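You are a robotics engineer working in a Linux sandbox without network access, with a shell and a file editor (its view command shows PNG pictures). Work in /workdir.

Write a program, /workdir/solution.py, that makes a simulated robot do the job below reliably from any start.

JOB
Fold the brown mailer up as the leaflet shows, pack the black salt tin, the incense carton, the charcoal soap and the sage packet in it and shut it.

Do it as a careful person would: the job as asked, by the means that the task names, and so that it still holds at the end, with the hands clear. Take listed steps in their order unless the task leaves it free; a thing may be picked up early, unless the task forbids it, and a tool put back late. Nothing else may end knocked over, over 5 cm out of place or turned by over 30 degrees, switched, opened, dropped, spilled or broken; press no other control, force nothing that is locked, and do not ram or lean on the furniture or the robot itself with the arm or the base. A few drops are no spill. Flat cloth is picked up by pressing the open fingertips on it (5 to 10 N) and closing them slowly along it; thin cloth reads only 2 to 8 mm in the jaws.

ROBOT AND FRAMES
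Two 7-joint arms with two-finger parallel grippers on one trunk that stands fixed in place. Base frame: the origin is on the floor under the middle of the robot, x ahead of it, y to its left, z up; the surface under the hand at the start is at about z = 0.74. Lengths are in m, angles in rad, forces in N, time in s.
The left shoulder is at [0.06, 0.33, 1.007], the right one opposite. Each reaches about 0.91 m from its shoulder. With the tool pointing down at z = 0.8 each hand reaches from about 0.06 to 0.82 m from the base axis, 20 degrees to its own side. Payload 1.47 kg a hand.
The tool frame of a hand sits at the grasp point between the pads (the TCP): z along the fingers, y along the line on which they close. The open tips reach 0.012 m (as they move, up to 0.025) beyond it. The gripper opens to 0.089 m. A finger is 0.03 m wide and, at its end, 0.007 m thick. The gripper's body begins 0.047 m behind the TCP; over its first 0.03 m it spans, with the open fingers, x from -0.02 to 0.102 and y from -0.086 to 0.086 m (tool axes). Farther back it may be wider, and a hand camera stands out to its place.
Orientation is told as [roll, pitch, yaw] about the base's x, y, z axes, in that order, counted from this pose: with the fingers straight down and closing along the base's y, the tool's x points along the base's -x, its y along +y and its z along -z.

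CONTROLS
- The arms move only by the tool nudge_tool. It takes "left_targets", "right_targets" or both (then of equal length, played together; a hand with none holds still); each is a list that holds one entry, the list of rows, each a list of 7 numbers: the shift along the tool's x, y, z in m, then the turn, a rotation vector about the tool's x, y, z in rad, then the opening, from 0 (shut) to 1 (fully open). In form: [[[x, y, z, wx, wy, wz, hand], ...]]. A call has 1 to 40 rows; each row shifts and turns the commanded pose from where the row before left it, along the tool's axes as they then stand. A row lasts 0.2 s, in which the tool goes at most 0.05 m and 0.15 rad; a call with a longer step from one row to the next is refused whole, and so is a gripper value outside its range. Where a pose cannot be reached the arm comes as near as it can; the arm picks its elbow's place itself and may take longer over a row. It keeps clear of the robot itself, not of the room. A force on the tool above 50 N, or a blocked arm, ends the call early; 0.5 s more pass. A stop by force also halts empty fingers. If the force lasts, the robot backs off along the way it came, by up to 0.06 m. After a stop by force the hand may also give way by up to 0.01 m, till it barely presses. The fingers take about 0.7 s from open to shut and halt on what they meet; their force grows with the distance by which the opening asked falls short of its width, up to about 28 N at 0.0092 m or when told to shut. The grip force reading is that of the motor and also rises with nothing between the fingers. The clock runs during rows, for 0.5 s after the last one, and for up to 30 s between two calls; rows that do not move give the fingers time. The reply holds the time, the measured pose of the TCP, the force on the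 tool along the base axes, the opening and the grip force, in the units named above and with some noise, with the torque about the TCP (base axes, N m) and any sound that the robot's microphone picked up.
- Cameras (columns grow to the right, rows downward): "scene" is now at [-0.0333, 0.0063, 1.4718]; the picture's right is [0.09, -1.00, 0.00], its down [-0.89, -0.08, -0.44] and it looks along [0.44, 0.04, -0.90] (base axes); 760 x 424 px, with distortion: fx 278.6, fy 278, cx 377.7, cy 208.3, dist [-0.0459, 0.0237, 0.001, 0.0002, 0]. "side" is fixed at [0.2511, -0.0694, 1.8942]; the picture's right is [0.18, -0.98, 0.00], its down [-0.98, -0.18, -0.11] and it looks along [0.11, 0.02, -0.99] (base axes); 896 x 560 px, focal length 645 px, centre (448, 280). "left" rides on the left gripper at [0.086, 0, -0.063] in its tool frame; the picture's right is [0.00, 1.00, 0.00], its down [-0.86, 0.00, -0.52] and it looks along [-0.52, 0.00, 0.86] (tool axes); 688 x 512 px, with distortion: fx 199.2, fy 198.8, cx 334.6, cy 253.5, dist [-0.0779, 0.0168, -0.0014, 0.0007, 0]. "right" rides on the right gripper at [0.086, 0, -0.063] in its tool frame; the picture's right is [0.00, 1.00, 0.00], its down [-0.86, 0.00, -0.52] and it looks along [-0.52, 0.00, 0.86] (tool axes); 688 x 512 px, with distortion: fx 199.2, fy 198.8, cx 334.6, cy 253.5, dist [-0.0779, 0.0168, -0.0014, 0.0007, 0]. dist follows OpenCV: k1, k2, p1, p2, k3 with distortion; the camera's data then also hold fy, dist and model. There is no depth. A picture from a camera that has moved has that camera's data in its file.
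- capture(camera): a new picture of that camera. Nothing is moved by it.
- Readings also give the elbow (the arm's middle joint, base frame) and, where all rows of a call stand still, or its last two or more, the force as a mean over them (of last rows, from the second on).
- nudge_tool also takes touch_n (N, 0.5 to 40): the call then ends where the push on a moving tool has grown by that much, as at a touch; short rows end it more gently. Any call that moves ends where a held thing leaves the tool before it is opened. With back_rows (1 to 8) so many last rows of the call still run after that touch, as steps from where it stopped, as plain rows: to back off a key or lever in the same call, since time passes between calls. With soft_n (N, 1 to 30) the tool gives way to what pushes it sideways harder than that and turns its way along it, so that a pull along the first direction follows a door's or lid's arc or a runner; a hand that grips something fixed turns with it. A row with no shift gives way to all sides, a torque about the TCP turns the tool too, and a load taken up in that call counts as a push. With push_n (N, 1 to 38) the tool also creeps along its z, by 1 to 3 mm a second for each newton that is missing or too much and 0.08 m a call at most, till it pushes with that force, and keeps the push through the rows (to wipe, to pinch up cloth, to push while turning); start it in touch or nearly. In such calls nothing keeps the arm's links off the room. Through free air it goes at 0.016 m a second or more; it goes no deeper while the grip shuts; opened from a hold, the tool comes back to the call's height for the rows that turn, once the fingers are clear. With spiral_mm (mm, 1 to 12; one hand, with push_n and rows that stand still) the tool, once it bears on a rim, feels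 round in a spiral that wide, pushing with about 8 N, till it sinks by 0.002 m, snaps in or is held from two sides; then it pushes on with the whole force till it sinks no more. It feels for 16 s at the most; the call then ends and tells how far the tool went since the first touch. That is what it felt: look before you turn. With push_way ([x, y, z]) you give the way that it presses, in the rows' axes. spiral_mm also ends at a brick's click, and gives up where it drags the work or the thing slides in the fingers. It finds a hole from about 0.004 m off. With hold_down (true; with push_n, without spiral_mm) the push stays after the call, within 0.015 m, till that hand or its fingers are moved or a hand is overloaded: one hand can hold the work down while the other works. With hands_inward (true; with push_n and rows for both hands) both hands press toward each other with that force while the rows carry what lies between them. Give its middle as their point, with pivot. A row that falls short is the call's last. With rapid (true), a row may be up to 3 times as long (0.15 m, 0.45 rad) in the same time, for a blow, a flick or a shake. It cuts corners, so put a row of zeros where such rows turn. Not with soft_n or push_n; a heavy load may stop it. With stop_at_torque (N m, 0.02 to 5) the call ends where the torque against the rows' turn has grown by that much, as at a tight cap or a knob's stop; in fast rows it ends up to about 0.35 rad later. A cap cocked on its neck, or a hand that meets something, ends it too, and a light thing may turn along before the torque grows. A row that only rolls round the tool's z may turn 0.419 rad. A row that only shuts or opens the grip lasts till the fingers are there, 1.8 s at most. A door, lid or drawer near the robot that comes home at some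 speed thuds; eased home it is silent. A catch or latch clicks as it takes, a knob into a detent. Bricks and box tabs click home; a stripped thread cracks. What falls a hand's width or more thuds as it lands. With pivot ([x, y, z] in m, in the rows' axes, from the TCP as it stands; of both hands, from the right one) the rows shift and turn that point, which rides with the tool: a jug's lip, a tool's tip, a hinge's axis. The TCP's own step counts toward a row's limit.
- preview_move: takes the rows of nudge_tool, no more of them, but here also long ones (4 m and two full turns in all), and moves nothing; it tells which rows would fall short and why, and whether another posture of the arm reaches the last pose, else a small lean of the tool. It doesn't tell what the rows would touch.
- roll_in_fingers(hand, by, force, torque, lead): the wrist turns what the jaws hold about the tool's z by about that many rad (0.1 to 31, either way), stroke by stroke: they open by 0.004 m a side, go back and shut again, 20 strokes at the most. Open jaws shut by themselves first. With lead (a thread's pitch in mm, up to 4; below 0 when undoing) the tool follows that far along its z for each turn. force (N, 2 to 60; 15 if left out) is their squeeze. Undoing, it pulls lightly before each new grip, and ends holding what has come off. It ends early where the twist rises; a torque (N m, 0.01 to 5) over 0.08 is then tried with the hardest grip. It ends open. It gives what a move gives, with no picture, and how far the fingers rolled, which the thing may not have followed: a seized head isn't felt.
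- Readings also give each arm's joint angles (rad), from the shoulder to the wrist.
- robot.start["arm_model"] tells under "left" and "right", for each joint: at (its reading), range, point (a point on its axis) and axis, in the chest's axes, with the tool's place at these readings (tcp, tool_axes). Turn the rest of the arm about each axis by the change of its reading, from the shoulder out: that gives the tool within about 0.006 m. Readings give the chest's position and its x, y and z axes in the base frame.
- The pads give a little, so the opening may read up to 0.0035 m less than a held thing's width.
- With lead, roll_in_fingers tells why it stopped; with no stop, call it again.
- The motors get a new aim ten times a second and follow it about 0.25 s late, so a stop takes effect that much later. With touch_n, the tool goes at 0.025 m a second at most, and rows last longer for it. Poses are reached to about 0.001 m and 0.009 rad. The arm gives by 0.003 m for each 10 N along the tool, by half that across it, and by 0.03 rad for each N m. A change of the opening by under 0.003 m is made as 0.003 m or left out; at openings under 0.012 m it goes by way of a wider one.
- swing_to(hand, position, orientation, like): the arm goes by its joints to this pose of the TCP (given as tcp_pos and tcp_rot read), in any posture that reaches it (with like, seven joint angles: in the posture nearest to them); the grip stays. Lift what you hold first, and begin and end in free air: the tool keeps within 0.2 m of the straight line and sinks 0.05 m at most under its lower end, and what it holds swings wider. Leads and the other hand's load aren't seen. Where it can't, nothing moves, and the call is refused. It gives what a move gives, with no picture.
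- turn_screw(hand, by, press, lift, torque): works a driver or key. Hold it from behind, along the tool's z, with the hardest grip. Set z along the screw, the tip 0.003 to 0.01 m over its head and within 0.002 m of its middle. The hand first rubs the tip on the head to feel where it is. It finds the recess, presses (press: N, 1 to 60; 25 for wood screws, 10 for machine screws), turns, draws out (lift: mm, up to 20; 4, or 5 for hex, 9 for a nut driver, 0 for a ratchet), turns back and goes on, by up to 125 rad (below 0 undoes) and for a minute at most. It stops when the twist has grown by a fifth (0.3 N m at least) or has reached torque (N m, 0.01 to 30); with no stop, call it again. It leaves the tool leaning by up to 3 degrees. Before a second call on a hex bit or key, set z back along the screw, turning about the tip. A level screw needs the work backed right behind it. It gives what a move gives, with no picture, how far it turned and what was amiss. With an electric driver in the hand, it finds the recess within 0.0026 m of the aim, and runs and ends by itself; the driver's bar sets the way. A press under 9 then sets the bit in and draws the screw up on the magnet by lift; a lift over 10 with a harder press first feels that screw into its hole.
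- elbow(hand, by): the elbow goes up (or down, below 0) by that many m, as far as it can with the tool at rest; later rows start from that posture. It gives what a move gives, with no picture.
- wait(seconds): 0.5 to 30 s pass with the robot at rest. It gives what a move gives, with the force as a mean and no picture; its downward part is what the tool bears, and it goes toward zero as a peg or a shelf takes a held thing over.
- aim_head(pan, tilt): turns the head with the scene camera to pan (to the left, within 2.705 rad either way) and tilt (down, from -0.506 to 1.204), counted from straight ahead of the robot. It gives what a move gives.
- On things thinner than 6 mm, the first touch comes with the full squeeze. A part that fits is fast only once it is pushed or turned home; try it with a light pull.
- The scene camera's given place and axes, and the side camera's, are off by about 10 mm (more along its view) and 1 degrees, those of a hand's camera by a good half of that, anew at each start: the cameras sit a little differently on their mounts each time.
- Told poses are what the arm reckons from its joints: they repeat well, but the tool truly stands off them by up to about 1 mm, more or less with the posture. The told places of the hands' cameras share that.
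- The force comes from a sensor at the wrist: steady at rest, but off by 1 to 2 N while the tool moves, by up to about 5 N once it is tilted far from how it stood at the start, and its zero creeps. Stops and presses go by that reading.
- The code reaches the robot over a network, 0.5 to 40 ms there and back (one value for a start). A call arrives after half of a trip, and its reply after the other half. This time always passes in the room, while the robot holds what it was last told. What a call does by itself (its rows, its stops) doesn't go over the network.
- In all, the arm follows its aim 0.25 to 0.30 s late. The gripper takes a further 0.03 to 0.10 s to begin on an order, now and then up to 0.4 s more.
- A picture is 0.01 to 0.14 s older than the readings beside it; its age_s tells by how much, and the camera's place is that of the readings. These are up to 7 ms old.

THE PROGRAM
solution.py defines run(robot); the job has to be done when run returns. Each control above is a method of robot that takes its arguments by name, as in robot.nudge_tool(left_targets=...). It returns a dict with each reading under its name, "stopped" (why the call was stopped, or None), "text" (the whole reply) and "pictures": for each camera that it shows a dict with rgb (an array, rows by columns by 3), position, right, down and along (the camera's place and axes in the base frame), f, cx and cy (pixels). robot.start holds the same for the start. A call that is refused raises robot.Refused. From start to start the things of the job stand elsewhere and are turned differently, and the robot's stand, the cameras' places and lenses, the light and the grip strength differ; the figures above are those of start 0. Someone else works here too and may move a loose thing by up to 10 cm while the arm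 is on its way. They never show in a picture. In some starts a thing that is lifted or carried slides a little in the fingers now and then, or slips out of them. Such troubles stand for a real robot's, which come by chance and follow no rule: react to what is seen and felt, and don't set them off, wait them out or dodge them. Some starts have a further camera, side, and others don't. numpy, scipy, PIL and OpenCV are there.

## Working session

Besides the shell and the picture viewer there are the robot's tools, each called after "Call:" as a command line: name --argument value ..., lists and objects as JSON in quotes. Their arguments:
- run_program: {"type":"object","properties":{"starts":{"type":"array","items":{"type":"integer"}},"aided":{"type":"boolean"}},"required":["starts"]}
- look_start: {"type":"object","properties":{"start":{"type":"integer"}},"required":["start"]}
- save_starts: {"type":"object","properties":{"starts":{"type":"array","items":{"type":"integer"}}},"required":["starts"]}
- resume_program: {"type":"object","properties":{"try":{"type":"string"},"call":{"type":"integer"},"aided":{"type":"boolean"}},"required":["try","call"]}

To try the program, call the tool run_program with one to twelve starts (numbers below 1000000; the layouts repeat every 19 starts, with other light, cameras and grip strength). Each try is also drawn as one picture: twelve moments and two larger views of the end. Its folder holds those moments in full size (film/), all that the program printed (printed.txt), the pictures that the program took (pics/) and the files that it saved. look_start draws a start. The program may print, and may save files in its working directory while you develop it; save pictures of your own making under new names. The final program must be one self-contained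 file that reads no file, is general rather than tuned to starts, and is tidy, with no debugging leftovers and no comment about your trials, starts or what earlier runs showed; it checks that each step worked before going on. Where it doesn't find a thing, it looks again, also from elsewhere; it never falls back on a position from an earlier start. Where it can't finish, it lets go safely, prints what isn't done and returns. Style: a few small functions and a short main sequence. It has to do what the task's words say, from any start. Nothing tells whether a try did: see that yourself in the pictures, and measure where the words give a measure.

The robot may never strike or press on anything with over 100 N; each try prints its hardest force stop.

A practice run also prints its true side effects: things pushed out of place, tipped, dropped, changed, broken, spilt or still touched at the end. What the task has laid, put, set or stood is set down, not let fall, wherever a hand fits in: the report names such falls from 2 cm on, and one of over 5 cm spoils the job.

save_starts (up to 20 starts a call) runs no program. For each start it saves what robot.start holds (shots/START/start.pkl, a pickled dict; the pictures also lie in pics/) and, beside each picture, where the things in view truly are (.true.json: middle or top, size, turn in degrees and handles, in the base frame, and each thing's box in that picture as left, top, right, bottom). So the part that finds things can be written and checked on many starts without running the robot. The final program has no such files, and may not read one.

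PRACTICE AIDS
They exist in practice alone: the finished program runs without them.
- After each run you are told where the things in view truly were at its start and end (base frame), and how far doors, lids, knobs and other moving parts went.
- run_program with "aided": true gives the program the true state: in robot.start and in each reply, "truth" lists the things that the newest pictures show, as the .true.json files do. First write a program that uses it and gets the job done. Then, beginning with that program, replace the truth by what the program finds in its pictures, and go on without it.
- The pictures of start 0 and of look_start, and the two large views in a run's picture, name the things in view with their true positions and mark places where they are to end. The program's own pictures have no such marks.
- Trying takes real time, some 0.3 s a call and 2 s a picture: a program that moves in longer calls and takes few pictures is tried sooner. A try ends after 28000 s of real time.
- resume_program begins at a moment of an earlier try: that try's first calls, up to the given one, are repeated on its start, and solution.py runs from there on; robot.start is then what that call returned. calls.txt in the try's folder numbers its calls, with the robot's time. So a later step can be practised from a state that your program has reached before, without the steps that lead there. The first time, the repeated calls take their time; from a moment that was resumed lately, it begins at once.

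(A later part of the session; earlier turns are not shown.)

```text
truly, parts that move: brown mailer right lid wing turns from 90 (shut) to 0 (open) degrees: 0 at the start, -1.3 to 91.7 on the way, 91.6 at the end; brown mailer tuck flap turns from 90 (shut) to 0 (open) degrees: -0 at the start, -0 to 107.1 on the way, 88.1 at the end; brown mailer lid turns from 90 (shut) to 0 (open) degrees: -0 at the start, -2.1 to 91.5 on the way, 91.5 at the end; brown mailer front wall turns from 90 (shut) to 0 (open) degrees: 0 at the start, 0 to 139.7 on the way, 89.5 at the end; brown mailer right front ear turns from 90 (shut) to 0 (open) degrees: -0 at the start, -9.9 to 131 on the way, 89.5 at the end; brown mailer right outer wall turns from 90 (shut) to 0 (open) degrees: -0 at the start, -0 to 91.5 on the way, 89.6 at the end; brown mailer right back ear turns from 90 (shut) to 0 (open) degrees: 0 at the start, -1.7 to 134.4 on the way, 89.5 at the end; brown mailer right wall top turns from 90 (shut) to 0 (open) degrees: 0 at the start, -0.3 to 98.5 on the way, 93 at the end

start 205: the program ran to its end; ended at 1305 s after 710 calls; force stops 0; side effects: none; picture: runs/116_start205/film.png
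truly, at the start (base frame, m): brown mailer middle [0.456, 0.096, 0.741], turned -114.0 degrees; black salt tin middle [0.343, 0.309, 0.749], turned -28.0 degrees; brown mailer inside top [0.459, 0.094, 0.743], turned -114.0 degrees; incense carton middle [0.454, 0.364, 0.749], turned -81.0 degrees; charcoal soap middle [0.43, -0.241, 0.749], turned 153.0 degrees; sage packet middle [0.34, -0.3, 0.749], turned 46.0 degrees; brown mailer right inner wall middle [0.375, -0.081, 0.741], turned to 0.0 degrees (shut 90.0, open 0.0); brown mailer right back ear middle [0.487, -0.045, 0.741], turned to 0.0 degrees (shut 90.0, open 0.0); brown mailer right wall top middle [0.39, -0.05, 0.741], turned to 0.0 degrees (shut 90.0, open 0.0); brown mailer right outer wall middle [0.404, -0.018, 0.741], turned to -0.0 degrees (shut 90.0, open 0.0); brown mailer right lid wing middle [0.571, -0.073, 0.741], turned to 0.0 degrees (shut 90.0, open 0.0); brown mailer left front ear middle [0.425, 0.236, 0.741], turned to -0.0 degrees (shut 90.0, open 0.0); brown mailer left inner wall middle [0.536, 0.272, 0.741], turned to 0.0 degrees (shut 90.0, open 0.0); brown mailer left wall top middle [0.522, 0.241, 0.741], turned to 0.0 degrees (shut 90.0, open 0.0); brown mailer left outer wall middle [0.508, 0.21, 0.741], turned to -0.0 degrees (shut 90.0, open 0.0); brown mailer right front ear middle [0.329, 0.027, 0.741], turned to -0.0 degrees (shut 90.0, open 0.0)
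truly, at the end (base frame, m): brown mailer middle [0.378, 0.037, 0.741], turned -92.0 degrees; black salt tin middle [0.394, 0.089, 0.753], turned -49.0 degrees; brown mailer inside top [0.382, 0.037, 0.743], turned -92.0 degrees; incense carton middle [0.391, -0.019, 0.752], turned 178.0 degrees; charcoal soap middle [0.397, 0.029, 0.752], turned 178.0 degrees; brown mailer right wall top middle [0.375, -0.053, 0.804], turned to 93.4 degrees (shut 90.0, open 0.0); brown mailer left wall top middle [0.381, 0.127, 0.804], turned to 93.2 degrees (shut 90.0, open 0.0); brown mailer right outer wall middle [0.375, -0.056, 0.773], turned to 89.6 degrees (shut 90.0, open 0.0); brown mailer right front ear middle [0.343, -0.052, 0.772], turned to 89.5 degrees (shut 90.0, open 0.0); brown mailer left outer wall middle [0.381, 0.131, 0.773], turned to 89.6 degrees (shut 90.0, open 0.0); brown mailer left front ear middle [0.349, 0.128, 0.772], turned to 89.5 degrees (shut 90.0, open 0.0); brown mailer right lid wing middle [0.377, -0.044, 0.779], turned to 91.3 degrees (shut 90.0, open 0.0); brown mailer right inner wall middle [0.375, -0.049, 0.773], turned to 86.0 degrees (shut 90.0, open 0.0); brown mailer left lid wing middle [0.382, 0.119, 0.779], turned to 89.2 degrees (shut 90.0, open 0.0); brown mailer left inner wall middle [0.381, 0.124, 0.773], turned to 86.2 degrees (shut 90.0, open 0.0); brown mailer right back ear middle [0.406, -0.054, 0.771], turned to 89.5 degrees (shut 90.0, open 0.0)
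truly, parts that move: brown mailer right inner wall turns from 90 (shut) to 0 (open) degrees: 0 at the start, 0 to 101.8 on the way, 86 at the end; brown mailer right back ear turns from 90 (shut) to 0 (open) degrees: 0 at the start, -1.6 to 132 on the way, 89.5 at the end; brown mailer right wall top turns from 90 (shut) to 0 (open) degrees: 0 at the start, -0.3 to 99.9 on the way, 93.4 at the end; brown mailer right outer wall turns from 90 (shut) to 0 (open) degrees: -0 at the start, -0 to 91.3 on the way, 89.6 at the end; brown mailer right lid wing turns from 90 (shut) to 0 (open) degrees: 0 at the start, -0.9 to 91.3 on the way, 91.3 at the end; brown mailer left front ear turns from 90 (shut) to 0 (open) degrees: -0 at the start, -12.6 to 125.5 on the way, 89.5 at the end; brown mailer left inner wall turns from 90 (shut) to 0 (open) degrees: 0 at the start, 0 to 101.2 on the way, 86.2 at the end; brown mailer left wall top turns from 90 (shut) to 0 (open) degrees: 0 at the start, -0.1 to 98.8 on the way, 93.2 at the end

start 206: the program ran to its end; ended at 1231 s after 683 calls; force stops 0; side effects: none; picture: runs/116_start206/film.png
truly, at the start (base frame, m): brown mailer middle [0.579, 0.186, 0.741], turned -160.0 degrees; black salt tin middle [0.454, 0.414, 0.749], turned -171.0 degrees; brown mailer inside top [0.58, 0.183, 0.743], turned -160.0 degrees; incense carton middle [0.37, 0.506, 0.749], turned 110.0 degrees; charcoal soap middle [0.468, -0.153, 0.749], turned -139.0 degrees; sage packet middle [0.405, 0.0, 0.749], turned -148.0 degrees; brown mailer right lid wing middle [0.54, -0.014, 0.741], turned to 0.0 degrees (shut 90.0, open 0.0); brown mailer right back ear middle [0.501, 0.066, 0.741], turned to 0.0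 degrees (shut 90.0, open 0.0); brown mailer right inner wall middle [0.397, 0.12, 0.741], turned to 0.0 degrees (shut 90.0, open 0.0); brown mailer right wall top middle [0.429, 0.132, 0.741], turned to 0.0 degrees (shut 90.0, open 0.0); brown mailer right outer wall middle [0.462, 0.144, 0.741], turned to -0.0 degrees (shut 90.0, open 0.0); brown mailer lid middle [0.639, 0.022, 0.741], turned to -0.0 degrees (shut 90.0, open 0.0); brown mailer back wall middle [0.609, 0.104, 0.741], turned to -0.0 degrees (shut 90.0, open 0.0); brown mailer tuck flap middle [0.667, -0.055, 0.741], turned to -0.0 degrees (shut 90.0, open 0.0); brown mailer right front ear middle [0.441, 0.228, 0.741], turned to -0.0 degrees (shut 90.0, open 0.0); brown mailer left lid wing middle [0.738, 0.058, 0.741], turned to 0.0 degrees (shut 90.0, open 0.0)
truly, at the end (base frame, m): brown mailer middle [0.405, 0.073, 0.741], turned -90.0 degrees; black salt tin middle [0.421, 0.124, 0.753], turned 150.0 degrees; brown mailer inside top [0.409, 0.073, 0.743], turned -90.0 degrees; incense carton middle [0.421, 0.016, 0.752], turned -1.0 degrees; charcoal soap middle [0.424, 0.066, 0.752], turned 179.0 degrees; sage packet middle [0.374, 0.073, 0.752], turned -92.0 degrees; brown mailer right wall top middle [0.404, -0.017, 0.804], turned to 93.2 degrees (shut 90.0, open 0.0); brown mailer left wall top middle [0.405, 0.163, 0.804], turned to 93.0 degrees (shut 90.0, open 0.0); brown mailer right outer wall middle [0.404, -0.021, 0.773], turned to 89.6 degrees (shut 90.0, open 0.0); brown mailer left outer wall middle [0.405, 0.166, 0.773], turned to 89.6 degrees (shut 90.0, open 0.0); brown mailer right front ear middle [0.372, -0.017, 0.772], turned to 89.5 degrees (shut 90.0, open 0.0);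 brown mailer left front ear middle [0.374, 0.163, 0.772], turned to 89.5 degrees (shut 90.0, open 0.0); brown mailer right lid wing middle [0.405, -0.009, 0.779], turned to 89.7 degrees (shut 90.0, open 0.0); brown mailer right inner wall middle [0.404, -0.014, 0.773], turned to 86.1 degrees (shut 90.0, open 0.0); brown mailer left inner wall middle [0.405, 0.159, 0.773], turned to 86.4 degrees (shut 90.0, open 0.0); brown mailer right back ear middle [0.435, -0.018, 0.771], turned to 89.5 degrees (shut 90.0, open 0.0)
truly, parts that move: brown mailer right lid wing turns from 90 (shut) to 0 (open) degrees: 0 at the start, -0.9 to 89.8 on the way, 89.7 at the end; brown mailer right back ear turns from 90 (shut) to 0 (open) degrees: 0 at the start, -1.6 to 132.7 on the way, 89.5 at the end; brown mailer right inner wall turns from 90 (shut) to 0 (open) degrees: 0 at the start, 0 to 102.5 on the way, 86.1 at the end; brown mailer right wall top turns from 90 (shut) to 0 (open) degrees: 0 at the start, -0.3 to 98.5 on the way, 93.2 at the end; brown mailer right outer wall turns from 90 (shut) to 0 (open) degrees: -0 at the start, -0.1 to 91.2 on the way, 89.6 at the end; brown mailer lid turns from 90 (shut) to 0 (open) degrees: -0 at the start, -3 to 91.5 on the way, 91.5 at the end; brown mailer back wall turns from 90 (shut) to 0 (open) degrees: -0 at the start, -0 to 91.2 on the way, 90.9 at the end; brown mailer tuck flap turns from 90 (shut) to 0 (open) degrees: -0 at the start, -0 to 110.2 on the way, 88.1 at the end

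start 207: the program ran to its end; ended at 1120 s after 615 calls; force stops 0; side effects: none; picture: runs/116_start207/film.png
truly, at the start (base frame, m): brown mailer middle [0.406, 0.063, 0.741], turned -88.0 degrees; black salt tin middle [0.416, 0.458, 0.749], turned -166.0 degrees; brown mailer inside top [0.41, 0.063, 0.743], turned -88.0 degrees; incense carton middle [0.625, 0.282, 0.749], turned 154.0 degrees; charcoal soap middle [0.382, -0.248, 0.749], turned 115.0 degrees; sage packet middle [0.485, -0.287, 0.749], turned 1.0 degrees; brown mailer right inner wall middle [0.414, -0.131, 0.741], turned to 0.0 degrees (shut 90.0, open 0.0); brown mailer right wall top middle [0.413, -0.096, 0.741], turned to 0.0 degrees (shut 90.0, open 0.0); brown mailer right outer wall middle [0.411, -0.062, 0.741], turned to -0.0 degrees (shut 90.0, open 0.0); brown mailer right back ear middle [0.497, -0.048, 0.741], turned to 0.0 degrees (shut 90.0, open 0.0); brown mailer right front ear middle [0.324, -0.055, 0.741], turned to -0.0 degrees (shut 90.0, open 0.0); brown mailer right lid wing middle [0.585, -0.035, 0.741], turned to 0.0 degrees (shut 90.0, open 0.0); brown mailer back wall middle [0.494, 0.067, 0.741], turned to -0.0 degrees (shut 90.0, open 0.0); brown mailer left inner wall middle [0.399, 0.257, 0.741], turned to 0.0 degrees (shut 90.0, open 0.0); brown mailer front wall middle [0.319, 0.06, 0.741], turned to 0.0 degrees (shut 90.0, open 0.0); brown mailer left wall top middle [0.4, 0.223, 0.741], turned to 0.0 degrees (shut 90.0, open 0.0)
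truly, at the end (base frame, m): brown mailer middle [0.384, 0.048, 0.741], turned -89.0 degrees; black salt tin middle [0.398, 0.101, 0.753], turned 151.0 degrees; brown mailer inside top [0.388, 0.048, 0.743], turned -89.0 degrees; incense carton middle [0.401, -0.008, 0.752], turned -179.0 degrees; charcoal soap middle [0.401, 0.042, 0.752], turned -179.0 degrees; sage packet middle [0.352, 0.048, 0.752], turned 92.0 degrees; brown mailer right wall top middle [0.385, -0.042, 0.804], turned to 93.1 degrees (shut 90.0, open 0.0); brown mailer left wall top middle [0.383, 0.139, 0.804], turned to 93.7 degrees (shut 90.0, open 0.0); brown mailer right outer wall middle [0.385, -0.045, 0.773], turned to 89.6 degrees (shut 90.0, open 0.0); brown mailer left outer wall middle [0.383, 0.142, 0.773], turned to 89.6 degrees (shut 90.0, open 0.0); brown mailer left front ear middle [0.351, 0.138, 0.772], turned to 89.5 degrees (shut 90.0, open 0.0); brown mailer right lid wing middle [0.386, -0.034, 0.779], turned to 89.7 degrees (shut 90.0, open 0.0); brown mailer right inner wall middle [0.385, -0.038, 0.773], turned to 86.3 degrees (shut 90.0, open 0.0); brown mailer left lid wing middle [0.384, 0.13, 0.779], turned to 91.1 degrees (shut 90.0, open 0.0); brown mailer left inner wall middle [0.383, 0.135, 0.773], turned to 85.6 degrees (shut 90.0, open 0.0); brown mailer right back ear middle [0.416, -0.041, 0.771], turned to 89.5 degrees (shut 90.0, open 0.0)
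truly, parts that move: brown mailer right inner wall turns from 90 (shut) to 0 (open) degrees: 0 at the start, 0 to 103.7 on the way, 86.3 at the end; brown mailer right wall top turns from 90 (shut) to 0 (open) degrees: 0 at the start, -0.3 to 98.1 on the way, 93.1 at the end; brown mailer right outer wall turns from 90 (shut) to 0 (open) degrees: -0 at the start, -0 to 91.6 on the way, 89.6 at the end; brown mailer right back ear turns from 90 (shut) to 0 (open) degrees: 0 at the start, -1.7 to 133.5 on the way, 89.5 at the end; brown mailer right front ear turns from 90 (shut) to 0 (open) degrees: -0 at the start, -12.1 to 125.8 on the way, 89.5 at the end; brown mailer right lid wing turns from 90 (shut) to 0 (open) degrees: 0 at the start, -1.1 to 89.8 on the way, 89.7 at the end; brown mailer back wall turns from 90 (shut) to 0 (open) degrees: -0 at the start, -0 to 91.2 on the way, 90.9 at the end; brown mailer left inner wall turns from 90 (shut) to 0 (open) degrees: 0 at the start, 0 to 100.4 on the way, 85.6 at the end

start 208: the program ran to its end; ended at 985 s after 559 calls; force stops 0; side effects: none; picture: runs/116_start208/film.png
truly, at the start (base frame, m): brown mailer middle [0.451, -0.02, 0.741], turned 9.0 degrees; black salt tin middle [0.319, 0.408, 0.749], turned -38.0 degrees; brown mailer inside top [0.45, -0.017, 0.743], turned 9.0 degrees; incense carton middle [0.613, 0.301, 0.749], turned 115.0 degrees; charcoal soap middle [0.501, -0.288, 0.749], turned -106.0 degrees; sage packet middle [0.375, -0.418, 0.749], turned -110.0 degrees; brown mailer front wall middle [0.464, -0.107, 0.741], turned to 0.0 degrees (shut 90.0, open 0.0); brown mailer left front ear middle [0.35, -0.124, 0.741], turned to -0.0 degrees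 (shut 90.0, open 0.0); brown mailer right front ear middle [0.578, -0.089, 0.741], turned to -0.0 degrees (shut 90.0, open 0.0); leaflet middle [0.706, -0.364, 0.873], turned -90.0 degrees; brown mailer left lid wing middle [0.321, 0.136, 0.741], turned to 0.0 degrees (shut 90.0, open 0.0); brown mailer lid middle [0.425, 0.152, 0.741], turned to -0.0 degrees (shut 90.0, open 0.0); brown mailer left outer wall middle [0.327, -0.039, 0.741], turned to -0.0 degrees (shut 90.0, open 0.0); brown mailer left back ear middle [0.324, 0.048, 0.741], turned to 0.0 degrees (shut 90.0, open 0.0); brown mailer back wall middle [0.438, 0.067, 0.741], turned to -0.0 degrees (shut 90.0, open 0.0); brown mailer tuck flap middle [0.412, 0.234, 0.741], turned to -0.0 degrees (shut 90.0, open 0.0)
truly, at the end (base frame, m): brown mailer middle [0.388, 0.032, 0.741], turned -89.0 degrees; black salt tin middle [0.327, 0.15, 0.764], turned -103.0 degrees; brown mailer inside top [0.392, 0.032, 0.743], turned -89.0 degrees; incense carton middle [0.651, 0.329, 0.749], turned 117.0 degrees; charcoal soap middle [0.469, -0.359, 0.749], turned -116.0 degrees; sage packet middle [0.375, -0.418, 0.749], turned -110.0 degrees; brown mailer tuck flap middle [0.436, 0.033, 0.942], turned to 8.4 degrees (shut 90.0, open 0.0); brown mailer left lid wing middle [0.441, 0.138, 0.86], turned to -1.3 degrees (shut 90.0, open 0.0)
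truly, parts that move: brown mailer front wall turns from 90 (shut) to 0 (open) degrees: 0 at the start, 0 to 140.6 on the way, 89.4 at the end; brown mailer left front ear turns from 90 (shut) to 0 (open) degrees: -0 at the start, -11.7 to 126.3 on the way, 89.5 at the end; brown mailer right front ear turns from 90 (shut) to 0 (open) degrees: -0 at the start, -11.7 to 130.9 on the way, 89.5 at the end; brown mailer left lid wing turns from 90 (shut) to 0 (open) degrees: 0 at the start, -1.5 to 0.1 on the way, -1.3 at the end; brown mailer lid turns from 90 (shut) to 0 (open) degrees: -0 at the start, -1.9 to 16.3 on the way, 2.4 at the end; brown mailer left outer wall turns from 90 (shut) to 0 (open) degrees: -0 at the start, -0 to 91.2 on the way, 89.6 at the end; brown mailer left back ear turns from 90 (shut) to 0 (open) degrees: 0 at the start, -1.2 to 133.8 on the way, 89.5 at the end; brown mailer back wall turns from 90 (shut) to 0 (open) degrees: -0 at the start, -0 to 89.4 on the way, 89.4 at the end
Stopped: the black salt tin is not to be seen. Not done: pack the black salt tin, pack the incense carton, pack the charcoal soap, pack the sage packet, shut the mailer.

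start 209: the program ran to its end; ended at 1170 s after 618 calls; force stops 0; side effects: none; picture: runs/116_start209/film.png
truly, at the start (base frame, m): brown mailer middle [0.389, -0.002, 0.741], turned -90.0 degrees; black salt tin middle [0.355, 0.302, 0.749], turned -117.0 degrees; brown mailer inside top [0.393, -0.002, 0.743], turned -90.0 degrees; incense carton middle [0.323, 0.426, 0.749], turned -26.0 degrees; charcoal soap middle [0.357, -0.302, 0.749], turned -95.0 degrees; sage packet middle [0.313, -0.397, 0.749], turned 138.0 degrees; brown mailer left inner wall middle [0.389, 0.192, 0.741], turned to 0.0 degrees (shut 90.0, open 0.0); brown mailer left wall top middle [0.389, 0.158, 0.741], turned to 0.0 degrees (shut 90.0, open 0.0); brown mailer left outer wall middle [0.389, 0.123, 0.741], turned to -0.0 degrees (shut 90.0, open 0.0); brown mailer right inner wall middle [0.389, -0.196, 0.741], turned to 0.0 degrees (shut 90.0, open 0.0); brown mailer right wall top middle [0.389, -0.162, 0.741], turned to 0.0 degrees (shut 90.0, open 0.0); brown mailer left back ear middle [0.475, 0.113, 0.741], turned to 0.0 degrees (shut 90.0, open 0.0); brown mailer right outer wall middle [0.389, -0.127, 0.741], turned to -0.0 degrees (shut 90.0, open 0.0); brown mailer right back ear middle [0.475, -0.117, 0.741], turned to 0.0 degrees (shut 90.0, open 0.0); brown mailer left front ear middle [0.302, 0.113, 0.741], turned to -0.0 degrees (shut 90.0, open 0.0); brown mailer right front ear middle [0.302, -0.117, 0.741], turned to -0.0 degrees (shut 90.0, open 0.0)
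truly, at the end (base frame, m): brown mailer middle [0.346, 0.022, 0.741], turned -92.0 degrees; black salt tin middle [0.362, 0.072, 0.753], turned -139.0 degrees; brown mailer inside top [0.35, 0.022, 0.743], turned -92.0 degrees; incense carton middle [0.359, -0.035, 0.752], turned 178.0 degrees; charcoal soap middle [0.364, 0.014, 0.752], turned -2.0 degrees; sage packet middle [0.315, 0.022, 0.752], turned 88.0 degrees; brown mailer right wall top middle [0.342, -0.068, 0.804], turned to 94.0 degrees (shut 90.0, open 0.0); brown mailer left wall top middle [0.349, 0.112, 0.804], turned to 92.6 degrees (shut 90.0, open 0.0); brown mailer right outer wall middle [0.342, -0.072, 0.773], turned to 89.6 degrees (shut 90.0, open 0.0); brown mailer right front ear middle [0.311, -0.067, 0.772], turned to 89.5 degrees (shut 90.0, open 0.0); brown mailer left outer wall middle [0.349, 0.115, 0.773], turned to 89.6 degrees (shut 90.0, open 0.0); brown mailer left front ear middle [0.317, 0.113, 0.772], turned to 89.5 degrees (shut 90.0, open 0.0); brown mailer right lid wing middle [0.344, -0.06, 0.779], turned to 90.6 degrees (shut 90.0, open 0.0); brown mailer right inner wall middle [0.343, -0.064, 0.773], turned to 85.3 degrees (shut 90.0, open 0.0); brown mailer left lid wing middle [0.35, 0.104, 0.779], turned to 89.5 degrees (shut 90.0, open 0.0); brown mailer left inner wall middle [0.349, 0.108, 0.773], turned to 86.7 degrees (shut 90.0, open 0.0)
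truly, parts that move: brown mailer left inner wall turns from 90 (shut) to 0 (open) degrees: 0 at the start, 0 to 108.1 on the way, 86.7 at the end; brown mailer left wall top turns from 90 (shut) to 0 (open) degrees: 0 at the start, -0.2 to 99 on the way, 92.6 at the end; brown mailer left outer wall turns from 90 (shut) to 0 (open) degrees: -0 at the start, -0 to 91.2 on the way, 89.6 at the end; brown mailer right inner wall turns from 90 (shut) to 0 (open) degrees: 0 at the start, 0 to 99.2 on the way, 85.3 at the end; brown mailer right wall top turns from 90 (shut) to 0 (open) degrees: 0 at the start, -0.3 to 98.6 on the way, 94 at the end; brown mailer left back ear turns from 90 (shut) to 0 (open) degrees: 0 at the start, -1.2 to 136.4 on the way, 89.5 at the end; brown mailer right outer wall turns from 90 (shut) to 0 (open) degrees: -0 at the start, -0 to 91.9 on the way, 89.6 at the end; brown mailer right back ear turns from 90 (shut) to 0 (open) degrees: 0 at the start, -1.6 to 135.5 on the way, 89.5 at the end

start 210: the program ran to its end; ended at 1195 s after 651 calls; force stops 0; side effects: none; picture: runs/116_start210/film.png
truly, at the start (base frame, m): brown mailer middle [0.419, -0.018, 0.741], turned -98.0 degrees; black salt tin middle [0.571, 0.159, 0.749], turned 100.0 degrees; brown mailer inside top [0.423, -0.019, 0.743], turned -98.0 degrees; incense carton middle [0.728, 0.147, 0.749], turned 42.0 degrees; charcoal soap middle [0.416, -0.448, 0.749], turned 25.0 degrees; sage packet middle [0.523, -0.347, 0.749], turned 99.0 degrees; brown mailer left outer wall middle [0.435, 0.106, 0.741], turned to -0.0 degrees (shut 90.0, open 0.0); brown mailer left wall top middle [0.44, 0.14, 0.741], turned to 0.0 degrees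 (shut 90.0, open 0.0); brown mailer left inner wall middle [0.445, 0.174, 0.741], turned to 0.0 degrees (shut 90.0, open 0.0); brown mailer left back ear middle [0.52, 0.084, 0.741], turned to 0.0 degrees (shut 90.0, open 0.0); brown mailer right inner wall middle [0.393, -0.21, 0.741], turned to 0.0 degrees (shut 90.0, open 0.0); brown mailer left front ear middle [0.348, 0.107, 0.741], turned to -0.0 degrees (shut 90.0, open 0.0); brown mailer right wall top middle [0.397, -0.177, 0.741], turned to 0.0 degrees (shut 90.0, open 0.0); brown mailer back wall middle [0.506, -0.03, 0.741], turned to -0.0 degrees (shut 90.0, open 0.0); brown mailer right outer wall middle [0.402, -0.142, 0.741], turned to -0.0 degrees (shut 90.0, open 0.0); brown mailer right back ear middle [0.489, -0.144, 0.741], turned to 0.0 degrees (shut 90.0, open 0.0)
truly, at the end (base frame, m): brown mailer middle [0.387, 0.033, 0.741], turned -91.0 degrees; black salt tin middle [0.403, 0.084, 0.753], turned 60.0 degrees; brown mailer inside top [0.391, 0.033, 0.743], turned -91.0 degrees; incense carton middle [0.404, -0.024, 0.752], turned 0.0 degrees; charcoal soap middle [0.406, 0.025, 0.752], turned -1.0 degrees; sage packet middle [0.355, 0.032, 0.752], turned 90.0 degrees; brown mailer right wall top middle [0.386, -0.057, 0.804], turned to 94.1 degrees (shut 90.0, open 0.0); brown mailer left wall top middle [0.388, 0.123, 0.804], turned to 93.7 degrees (shut 90.0, open 0.0); brown mailer right outer wall middle [0.386, -0.061, 0.773], turned to 89.6 degrees (shut 90.0, open 0.0); brown mailer right front ear middle [0.354, -0.057, 0.772], turned to 89.5 degrees (shut 90.0, open 0.0); brown mailer left outer wall middle [0.388, 0.126, 0.773], turned to 89.6 degrees (shut 90.0, open 0.0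); brown mailer left front ear middle [0.357, 0.123, 0.772], turned to 89.5 degrees (shut 90.0, open 0.0); brown mailer right lid wing middle [0.387, -0.049, 0.779], turned to 89.5 degrees (shut 90.0, open 0.0); brown mailer right inner wall middle [0.386, -0.054, 0.773], turned to 85.2 degrees (shut 90.0, open 0.0); brown mailer left lid wing middle [0.39, 0.115, 0.779], turned to 90.2 degrees (shut 90.0, open 0.0); brown mailer left inner wall middle [0.388, 0.119, 0.773], turned to 85.6 degrees (shut 90.0, open 0.0)
truly, parts that move: brown mailer left outer wall turns from 90 (shut) to 0 (open) degrees: -0 at the start, -0 to 91.4 on the way, 89.6 at the end; brown mailer left wall top turns from 90 (shut) to 0 (open) degrees: 0 at the start, -0.2 to 98.4 on the way, 93.7 at the end; brown mailer left inner wall turns from 90 (shut) to 0 (open) degrees: 0 at the start, 0 to 100.8 on the way, 85.6 at the end; brown mailer left back ear turns from 90 (shut) to 0 (open) degrees: 0 at the start, -1.2 to 132.8 on the way, 89.5 at the end; brown mailer right inner wall turns from 90 (shut) to 0 (open) degrees: 0 at the start, 0 to 98.9 on the way, 85.2 at the end; brown mailer left front ear turns from 90 (shut) to 0 (open) degrees: -0 at the start, -11.2 to 125.3 on the way, 89.5 at the end; brown mailer right wall top turns from 90 (shut) to 0 (open) degrees: 0 at the start, -0.3 to 98.2 on the way, 94.1 at the end; brown mailer back wall turns from 90 (shut) to 0 (open) degrees: -0 at the start, -0 to 91.2 on the way, 90.9 at the end

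start 211: the program ran to its end; ended at 1274 s after 696 calls; force stops 0; side effects: none; picture: runs/116_start211/film.png
truly, at the start (base frame, m): brown mailer middle [0.323, -0.059, 0.741], turned -67.0 degrees; black salt tin middle [0.316, 0.217, 0.749], turned 137.0 degrees; brown mailer inside top [0.326, -0.057, 0.743], turned -67.0 degrees; incense carton middle [0.572, 0.173, 0.749], turned 70.0 degrees; charcoal soap middle [0.26, -0.42, 0.749], turned 153.0 degrees; sage packet middle [0.452, -0.322, 0.749], turned -24.0 degrees; brown mailer right inner wall middle [0.397, -0.238, 0.741], turned to 0.0 degrees (shut 90.0, open 0.0); brown mailer right wall top middle [0.384, -0.206, 0.741], turned to 0.0 degrees (shut 90.0, open 0.0); brown mailer right outer wall middle [0.371, -0.174, 0.741], turned to -0.0 degrees (shut 90.0, open 0.0); brown mailer right back ear middle [0.447, -0.132, 0.741], turned to 0.0 degrees (shut 90.0, open 0.0); leaflet middle [0.625, -0.422, 0.873], turned -87.0 degrees; brown mailer right front ear middle [0.287, -0.198, 0.741], turned to -0.0 degrees (shut 90.0, open 0.0); brown mailer right lid wing middle [0.525, -0.089, 0.741], turned to 0.0 degrees (shut 90.0, open 0.0); brown mailer left lid wing middle [0.444, 0.106, 0.741], turned to 0.0 degrees (shut 90.0, open 0.0); brown mailer left back ear middle [0.359, 0.081, 0.741], turned to 0.0 degrees (shut 90.0, open 0.0); brown mailer lid middle [0.484, 0.008, 0.741], turned to -0.0 degrees (shut 90.0, open 0.0)
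truly, at the end (base frame, m): brown mailer middle [0.373, 0.033, 0.741], turned -90.0 degrees; black salt tin middle [0.387, 0.084, 0.753], turned 133.0 degrees; brown mailer inside top [0.377, 0.033, 0.743], turned -90.0 degrees; incense carton middle [0.391, -0.024, 0.752], turned 1.0 degrees; charcoal soap middle [0.393, 0.025, 0.752], turned 0.0 degrees; sage packet middle [0.342, 0.031, 0.752], turned 89.0 degrees; brown mailer right wall top middle [0.373, -0.057, 0.804], turned to 93.0 degrees (shut 90.0, open 0.0); brown mailer left wall top middle [0.372, 0.123, 0.804], turned to 93.4 degrees (shut 90.0, open 0.0); brown mailer right outer wall middle [0.373, -0.061, 0.773], turned to 89.6 degrees (shut 90.0, open 0.0); brown mailer left outer wall middle [0.372, 0.126, 0.773], turned to 89.6 degrees (shut 90.0, open 0.0); brown mailer left front ear middle [0.34, 0.123, 0.772], turned to 89.5 degrees (shut 90.0, open 0.0); brown mailer right lid wing middle [0.374, -0.049, 0.779], turned to 91.2 degrees (shut 90.0, open 0.0); brown mailer right inner wall middle [0.373, -0.054, 0.773], turned to 86.3 degrees (shut 90.0, open 0.0); brown mailer left lid wing middle [0.373, 0.114, 0.779], turned to 91.9 degrees (shut 90.0, open 0.0); brown mailer left inner wall middle [0.372, 0.119, 0.773], turned to 85.9 degrees (shut 90.0, open 0.0); brown mailer right back ear middle [0.404, -0.057, 0.771], turned to 89.5 degrees (shut 90.0, open 0.0)
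truly, parts that move: brown mailer right inner wall turns from 90 (shut) to 0 (open) degrees: 0 at the start, 0 to 103.5 on the way, 86.3 at the end; brown mailer right wall top turns from 90 (shut) to 0 (open) degrees: 0 at the start, -0.3 to 98.2 on the way, 93 at the end; brown mailer right outer wall turns from 90 (shut) to 0 (open) degrees: -0 at the start, -0 to 91.3 on the way, 89.6 at the end; brown mailer right back ear turns from 90 (shut) to 0 (open) degrees: 0 at the start, -1.6 to 132.7 on the way, 89.5 at the end; brown mailer right front ear turns from 90 (shut) to 0 (open) degrees: -0 at the start, -11.4 to 124.7 on the way, 89.5 at the end; brown mailer right lid wing turns from 90 (shut) to 0 (open) degrees: 0 at the start, -1.3 to 91.3 on the way, 91.2 at the end; brown mailer left lid wing turns from 90 (shut) to 0 (open) degrees: 0 at the start, -1.4 to 92 on the way, 91.9 at the end; brown mailer left back ear turns from 90 (shut) to 0 (open) degrees: 0 at the start, -1.2 to 135.5 on the way, 89.5 at the end

start 212: the program ran to its end; ended at 1160 s after 628 calls; force stops 0; side effects: none; picture: runs/116_start212/film.png
truly, at the start (base frame, m): brown mailer middle [0.382, -0.084, 0.741], turned -64.0 degrees; black salt tin middle [0.293, 0.201, 0.749], turned 53.0 degrees; brown mailer inside top [0.386, -0.082, 0.743], turned -64.0 degrees; incense carton middle [0.548, 0.236, 0.749], turned -92.0 degrees; charcoal soap middle [0.345, -0.413, 0.749], turned -131.0 degrees; sage packet middle [0.417, -0.383, 0.749], turned 86.0 degrees; brown mailer left lid wing middle [0.493, 0.088, 0.741], turned to 0.0 degrees (shut 90.0, open 0.0); brown mailer left back ear middle [0.409, 0.057, 0.741], turned to 0.0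 degrees (shut 90.0, open 0.0); brown mailer right front ear middle [0.356, -0.225, 0.741], turned to -0.0 degrees (shut 90.0, open 0.0); brown mailer right wall top middle [0.453, -0.227, 0.741], turned to 0.0 degrees (shut 90.0, open 0.0); brown mailer right inner wall middle [0.468, -0.258, 0.741], turned to 0.0 degrees (shut 90.0, open 0.0); brown mailer right outer wall middle [0.438, -0.196, 0.741], turned to -0.0 degrees (shut 90.0, open 0.0); brown mailer left wall top middle [0.312, 0.059, 0.741], turned to 0.0 degrees (shut 90.0, open 0.0); brown mailer left inner wall middle [0.297, 0.09, 0.741], turned to 0.0 degrees (shut 90.0, open 0.0); brown mailer left outer wall middle [0.327, 0.028, 0.741], turned to -0.0 degrees (shut 90.0, open 0.0); brown mailer lid middle [0.539, -0.007, 0.741], turned to -0.0 degrees (shut 90.0, open 0.0)
truly, at the end (base frame, m): brown mailer middle [0.376, 0.031, 0.741], turned -91.0 degrees; brown mailer inside top [0.38, 0.031, 0.743], turned -91.0 degrees; incense carton middle [0.39, -0.025, 0.752], turned 180.0 degrees; charcoal soap middle [0.393, 0.024, 0.752], turned 179.0 degrees; sage packet middle [0.344, 0.031, 0.752], turned -90.0 degrees; brown mailer right wall top middle [0.375, -0.06, 0.804], turned to 94.1 degrees (shut 90.0, open 0.0); brown mailer left wall top middle [0.377, 0.121, 0.804], turned to 94.2 degrees (shut 90.0, open 0.0); brown mailer right outer wall middle [0.375, -0.063, 0.773], turned to 89.6 degrees (shut 90.0, open 0.0); brown mailer left outer wall middle [0.377, 0.124, 0.773], turned to 89.6 degrees (shut 90.0, open 0.0); brown mailer right front ear middle [0.344, -0.059, 0.772], turned to 89.5 degrees (shut 90.0, open 0.0); brown mailer left front ear middle [0.346, 0.121, 0.772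], turned to 89.5 degrees (shut 90.0, open 0.0); brown mailer right lid wing middle [0.377, -0.051, 0.779], turned to 91.2 degrees (shut 90.0, open 0.0); brown mailer right inner wall middle [0.375, -0.056, 0.773], turned to 85.3 degrees (shut 90.0, open 0.0); brown mailer left lid wing middle [0.379, 0.113, 0.779], turned to 89.4 degrees (shut 90.0, open 0.0); brown mailer left inner wall middle [0.377, 0.117, 0.773], turned to 85.1 degrees (shut 90.0, open 0.0); brown mailer right back ear middle [0.406, -0.06, 0.771], turned to 89.5 degrees (shut 90.0, open 0.0)
truly, parts that move: brown mailer left lid wing turns from 90 (shut) to 0 (open) degrees: 0 at the start, -1.4 to 89.5 on the way, 89.4 at the end; brown mailer left back ear turns from 90 (shut) to 0 (open) degrees: 0 at the start, -1.2 to 135.8 on the way, 89.5 at the end; brown mailer right front ear turns from 90 (shut) to 0 (open) degrees: -0 at the start, -10.5 to 126.9 on the way, 89.5 at the end; brown mailer right wall top turns from 90 (shut) to 0 (open) degrees: 0 at the start, -0.3 to 98.2 on the way, 94.1 at the end; brown mailer right inner wall turns from 90 (shut) to 0 (open) degrees: 0 at the start, 0 to 99.9 on the way, 85.3 at the end; brown mailer right outer wall turns from 90 (shut) to 0 (open) degrees: -0 at the start, -0 to 91.2 on the way, 89.6 at the end; brown mailer left wall top turns from 90 (shut) to 0 (open) degrees: 0 at the start, -0.2 to 99.2 on the way, 94.2 at the end; brown mailer left inner wall turns from 90 (shut) to 0 (open) degrees: 0 at the start, 0 to 99.5 on the way, 85.1 at the end

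start 213: the program ran to its end; ended at 1241 s after 664 calls; force stops 0; side effects: none; picture: runs/116_start213/film.png
truly, at the start (base frame, m): brown mailer middle [0.477, -0.071, 0.741], turned -116.0 degrees; black salt tin middle [0.622, 0.19, 0.749], turned 125.0 degrees; brown mailer inside top [0.481, -0.073, 0.743], turned -116.0 degrees; incense carton middle [0.492, 0.218, 0.749], turned -90.0 degrees; charcoal soap middle [0.399, -0.412, 0.749], turned 147.0 degrees; sage packet middle [0.535, -0.429, 0.749], turned 103.0 degrees; brown mailer right inner wall middle [0.391, -0.245, 0.741], turned to 0.0 degrees (shut 90.0, open 0.0); brown mailer right back ear middle [0.504, -0.212, 0.741], turned to 0.0 degrees (shut 90.0, open 0.0); brown mailer right wall top middle [0.407, -0.214, 0.741], turned to 0.0 degrees (shut 90.0, open 0.0); brown mailer right lid wing middle [0.588, -0.243, 0.741], turned to 0.0 degrees (shut 90.0, open 0.0); brown mailer left front ear middle [0.451, 0.071, 0.741], turned to -0.0 degrees (shut 90.0, open 0.0); brown mailer right outer wall middle [0.422, -0.183, 0.741], turned to -0.0 degrees (shut 90.0, open 0.0); brown mailer left wall top middle [0.548, 0.072, 0.741], turned to 0.0 degrees (shut 90.0, open 0.0); brown mailer left outer wall middle [0.533, 0.041, 0.741], turned to -0.0 degrees (shut 90.0, open 0.0); brown mailer left inner wall middle [0.564, 0.103, 0.741], turned to 0.0 degrees (shut 90.0, open 0.0); brown mailer front wall middle [0.399, -0.032, 0.741], turned to 0.0 degrees (shut 90.0, open 0.0)
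truly, at the end (base frame, m): brown mailer middle [0.386, 0.031, 0.741], turned -92.0 degrees; black salt tin middle [0.406, 0.082, 0.753], turned 76.0 degrees; brown mailer inside top [0.39, 0.031, 0.743], turned -92.0 degrees; incense carton middle [0.397, -0.026, 0.752], turned 178.0 degrees; charcoal soap middle [0.404, 0.023, 0.752], turned 177.0 degrees; sage packet middle [0.354, 0.033, 0.752], turned 87.0 degrees; brown mailer right wall top middle [0.382, -0.059, 0.804], turned to 93.4 degrees (shut 90.0, open 0.0); brown mailer left wall top middle [0.39, 0.121, 0.804], turned to 93.4 degrees (shut 90.0, open 0.0); brown mailer left outer wall middle [0.39, 0.124, 0.773], turned to 89.6 degrees (shut 90.0, open 0.0); brown mailer right outer wall middle [0.382, -0.063, 0.773], turned to 89.6 degrees (shut 90.0, open 0.0); brown mailer left front ear middle [0.358, 0.122, 0.772], turned to 89.5 degrees (shut 90.0, open 0.0); brown mailer right front ear middle [0.35, -0.058, 0.772], turned to 89.5 degrees (shut 90.0, open 0.0); brown mailer left lid wing middle [0.391, 0.113, 0.78], turned to 89.4 degrees (shut 90.0, open 0.0); brown mailer right lid wing middle [0.383, -0.051, 0.78], turned to 89.5 degrees (shut 90.0, open 0.0); brown mailer left inner wall middle [0.389, 0.117, 0.773], turned to 85.9 degrees (shut 90.0, open 0.0); brown mailer right inner wall middle [0.382, -0.056, 0.773], turned to 86.0 degrees (shut 90.0, open 0.0)
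truly, parts that move: brown mailer right inner wall turns from 90 (shut) to 0 (open) degrees: 0 at the start, 0 to 100.3 on the way, 86 at the end; brown mailer right back ear turns from 90 (shut) to 0 (open) degrees: 0 at the start, -1.6 to 135.6 on the way, 89.5 at the end; brown mailer right wall top turns from 90 (shut) to 0 (open) degrees: 0 at the start, -0.3 to 98.4 on the way, 93.4 at the end; brown mailer right lid wing turns from 90 (shut) to 0 (open) degrees: 0 at the start, -1.2 to 89.6 on the way, 89.5 at the end; brown mailer left front ear turns from 90 (shut) to 0 (open) degrees: -0 at the start, -10.4 to 125.9 on the way, 89.5 at the end; brown mailer right outer wall turns from 90 (shut) to 0 (open) degrees: -0 at the start, -0 to 91.1 on the way, 89.6 at the end; brown mailer left wall top turns from 90 (shut) to 0 (open) degrees: 0 at the start, -0.2 to 98.2 on the way, 93.4 at the end; brown mailer left outer wall turns from 90 (shut) to 0 (open) degrees: -0 at the start, -0 to 90.9 on the way, 89.6 at the end
```

```bash
cd /workdir; for s in 205 212 208; do ls runs/116_start$s/pics | grep png | tail -32 | tr '\n' ' '; echo; done; tail -60 runs/116_start208/calls.txt | awk '{printf "%s:%s ", $1, $4}'; cat runs/116_start2*/printed.txt
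```

```text
589_left.png 590_right.png 604_left.png 607_left.png 616_left.png 617_right.png 631_right.png 634_right.png 643_left.png 644_right.png 654_right.png 656_right.png 665_left.png 666_right.png 685_left.png 686_right.png 701_left.png 702_right.png 712_left.png 713_right.png 727_left.png 728_right.png 738_left.png 739_right.png 751_left.png 752_right.png 753_left.png 754_right.png 761_left.png 762_right.png 763_left.png 764_right.png 
506_left.png 507_right.png 522_left.png 524_left.png 533_left.png 534_right.png 549_right.png 551_right.png 560_left.png 561_right.png 572_right.png 574_right.png 583_left.png 584_right.png 603_left.png 604_right.png 618_left.png 619_right.png 630_left.png 631_right.png 645_left.png 646_right.png 655_left.png 656_right.png 669_left.png 670_right.png 671_left.png 672_right.png 679_left.png 680_right.png 681_left.png 683_right.png 
412_left.png 413_right.png 426_left.png 427_right.png 459_left.png 460_right.png 471_left.png 472_right.png 512_left.png 513_right.png 544_left.png 545_right.png 547_left.png 549_left.png 561_left.png 562_right.png 573_left.png 574_right.png 578_left.png 580_left.png 583_left.png 586_left.png 591_left.png 592_right.png 595_left.png 596_right.png 599_left.png 600_right.png 603_left.png 604_right.png 607_left.png 608_right.png 
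500:nudge_tool 501:nudge_tool 502:nudge_tool 503:nudge_tool 504:swing_to 505:nudge_tool 506:nudge_tool 507:nudge_tool 508:nudge_tool 509:capture 510:capture 511:nudge_tool 512:swing_to 513:nudge_tool 514:nudge_tool 515:nudge_tool 516:nudge_tool 517:nudge_tool 518:nudge_tool 519:nudge_tool 520:swing_to 521:capture 522:capture 523:nudge_tool 524:swing_to 525:swing_to 526:capture 527:nudge_tool 528:capture 529:nudge_tool 530:swing_to 531:capture 532:nudge_tool 533:capture 534:nudge_tool 535:nudge_tool 536:swing_to 537:swing_to 538:capture 539:capture 540:swing_to 541:swing_to 542:capture 543:capture 544:swing_to 545:swing_to 546:capture 547:capture 548:swing_to 549:swing_to 550:capture 551:capture 552:swing_to 553:swing_to 554:capture 555:capture 556:nudge_tool 557:nudge_tool 558:nudge_tool 559:nudge_tool Stopped: the black salt tin is not to be seen. Not done: pack the black salt tin, pack the incense carton, pack the charcoal soap, pack the sage packet, shut the mailer.
```

```bash
cd /workdir; cat > dev/tile.py <<'E'
import sys, cv2, numpy as np, glob
ims=[]
for a in sys.argv[1:]:
    run, ns = a.split(':')
    for n in ns.split(','):
        f=glob.glob('/workdir/runs/%s/pics/%s_*.png'%(run,n))[0]; im=cv2.resize(cv2.imread(f),(516,384)); cv2.putText(im,run[-3:]+' '+f.split('/')[-1],(5,18),0,.6,(0,0,255),2); ims.append(im)
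while len(ims)%3: ims.append(ims[0]*0)
cv2.imwrite('/workdir/tmp/v.png',np.vstack([np.hstack(ims[i:i+3]) for i in range(0,len(ims),3)]))
E
python3 dev/tile.py 116_start205:685,686 116_start212:603 116_start208:561,573,578,580,583,586
```

```text
(no output)
```

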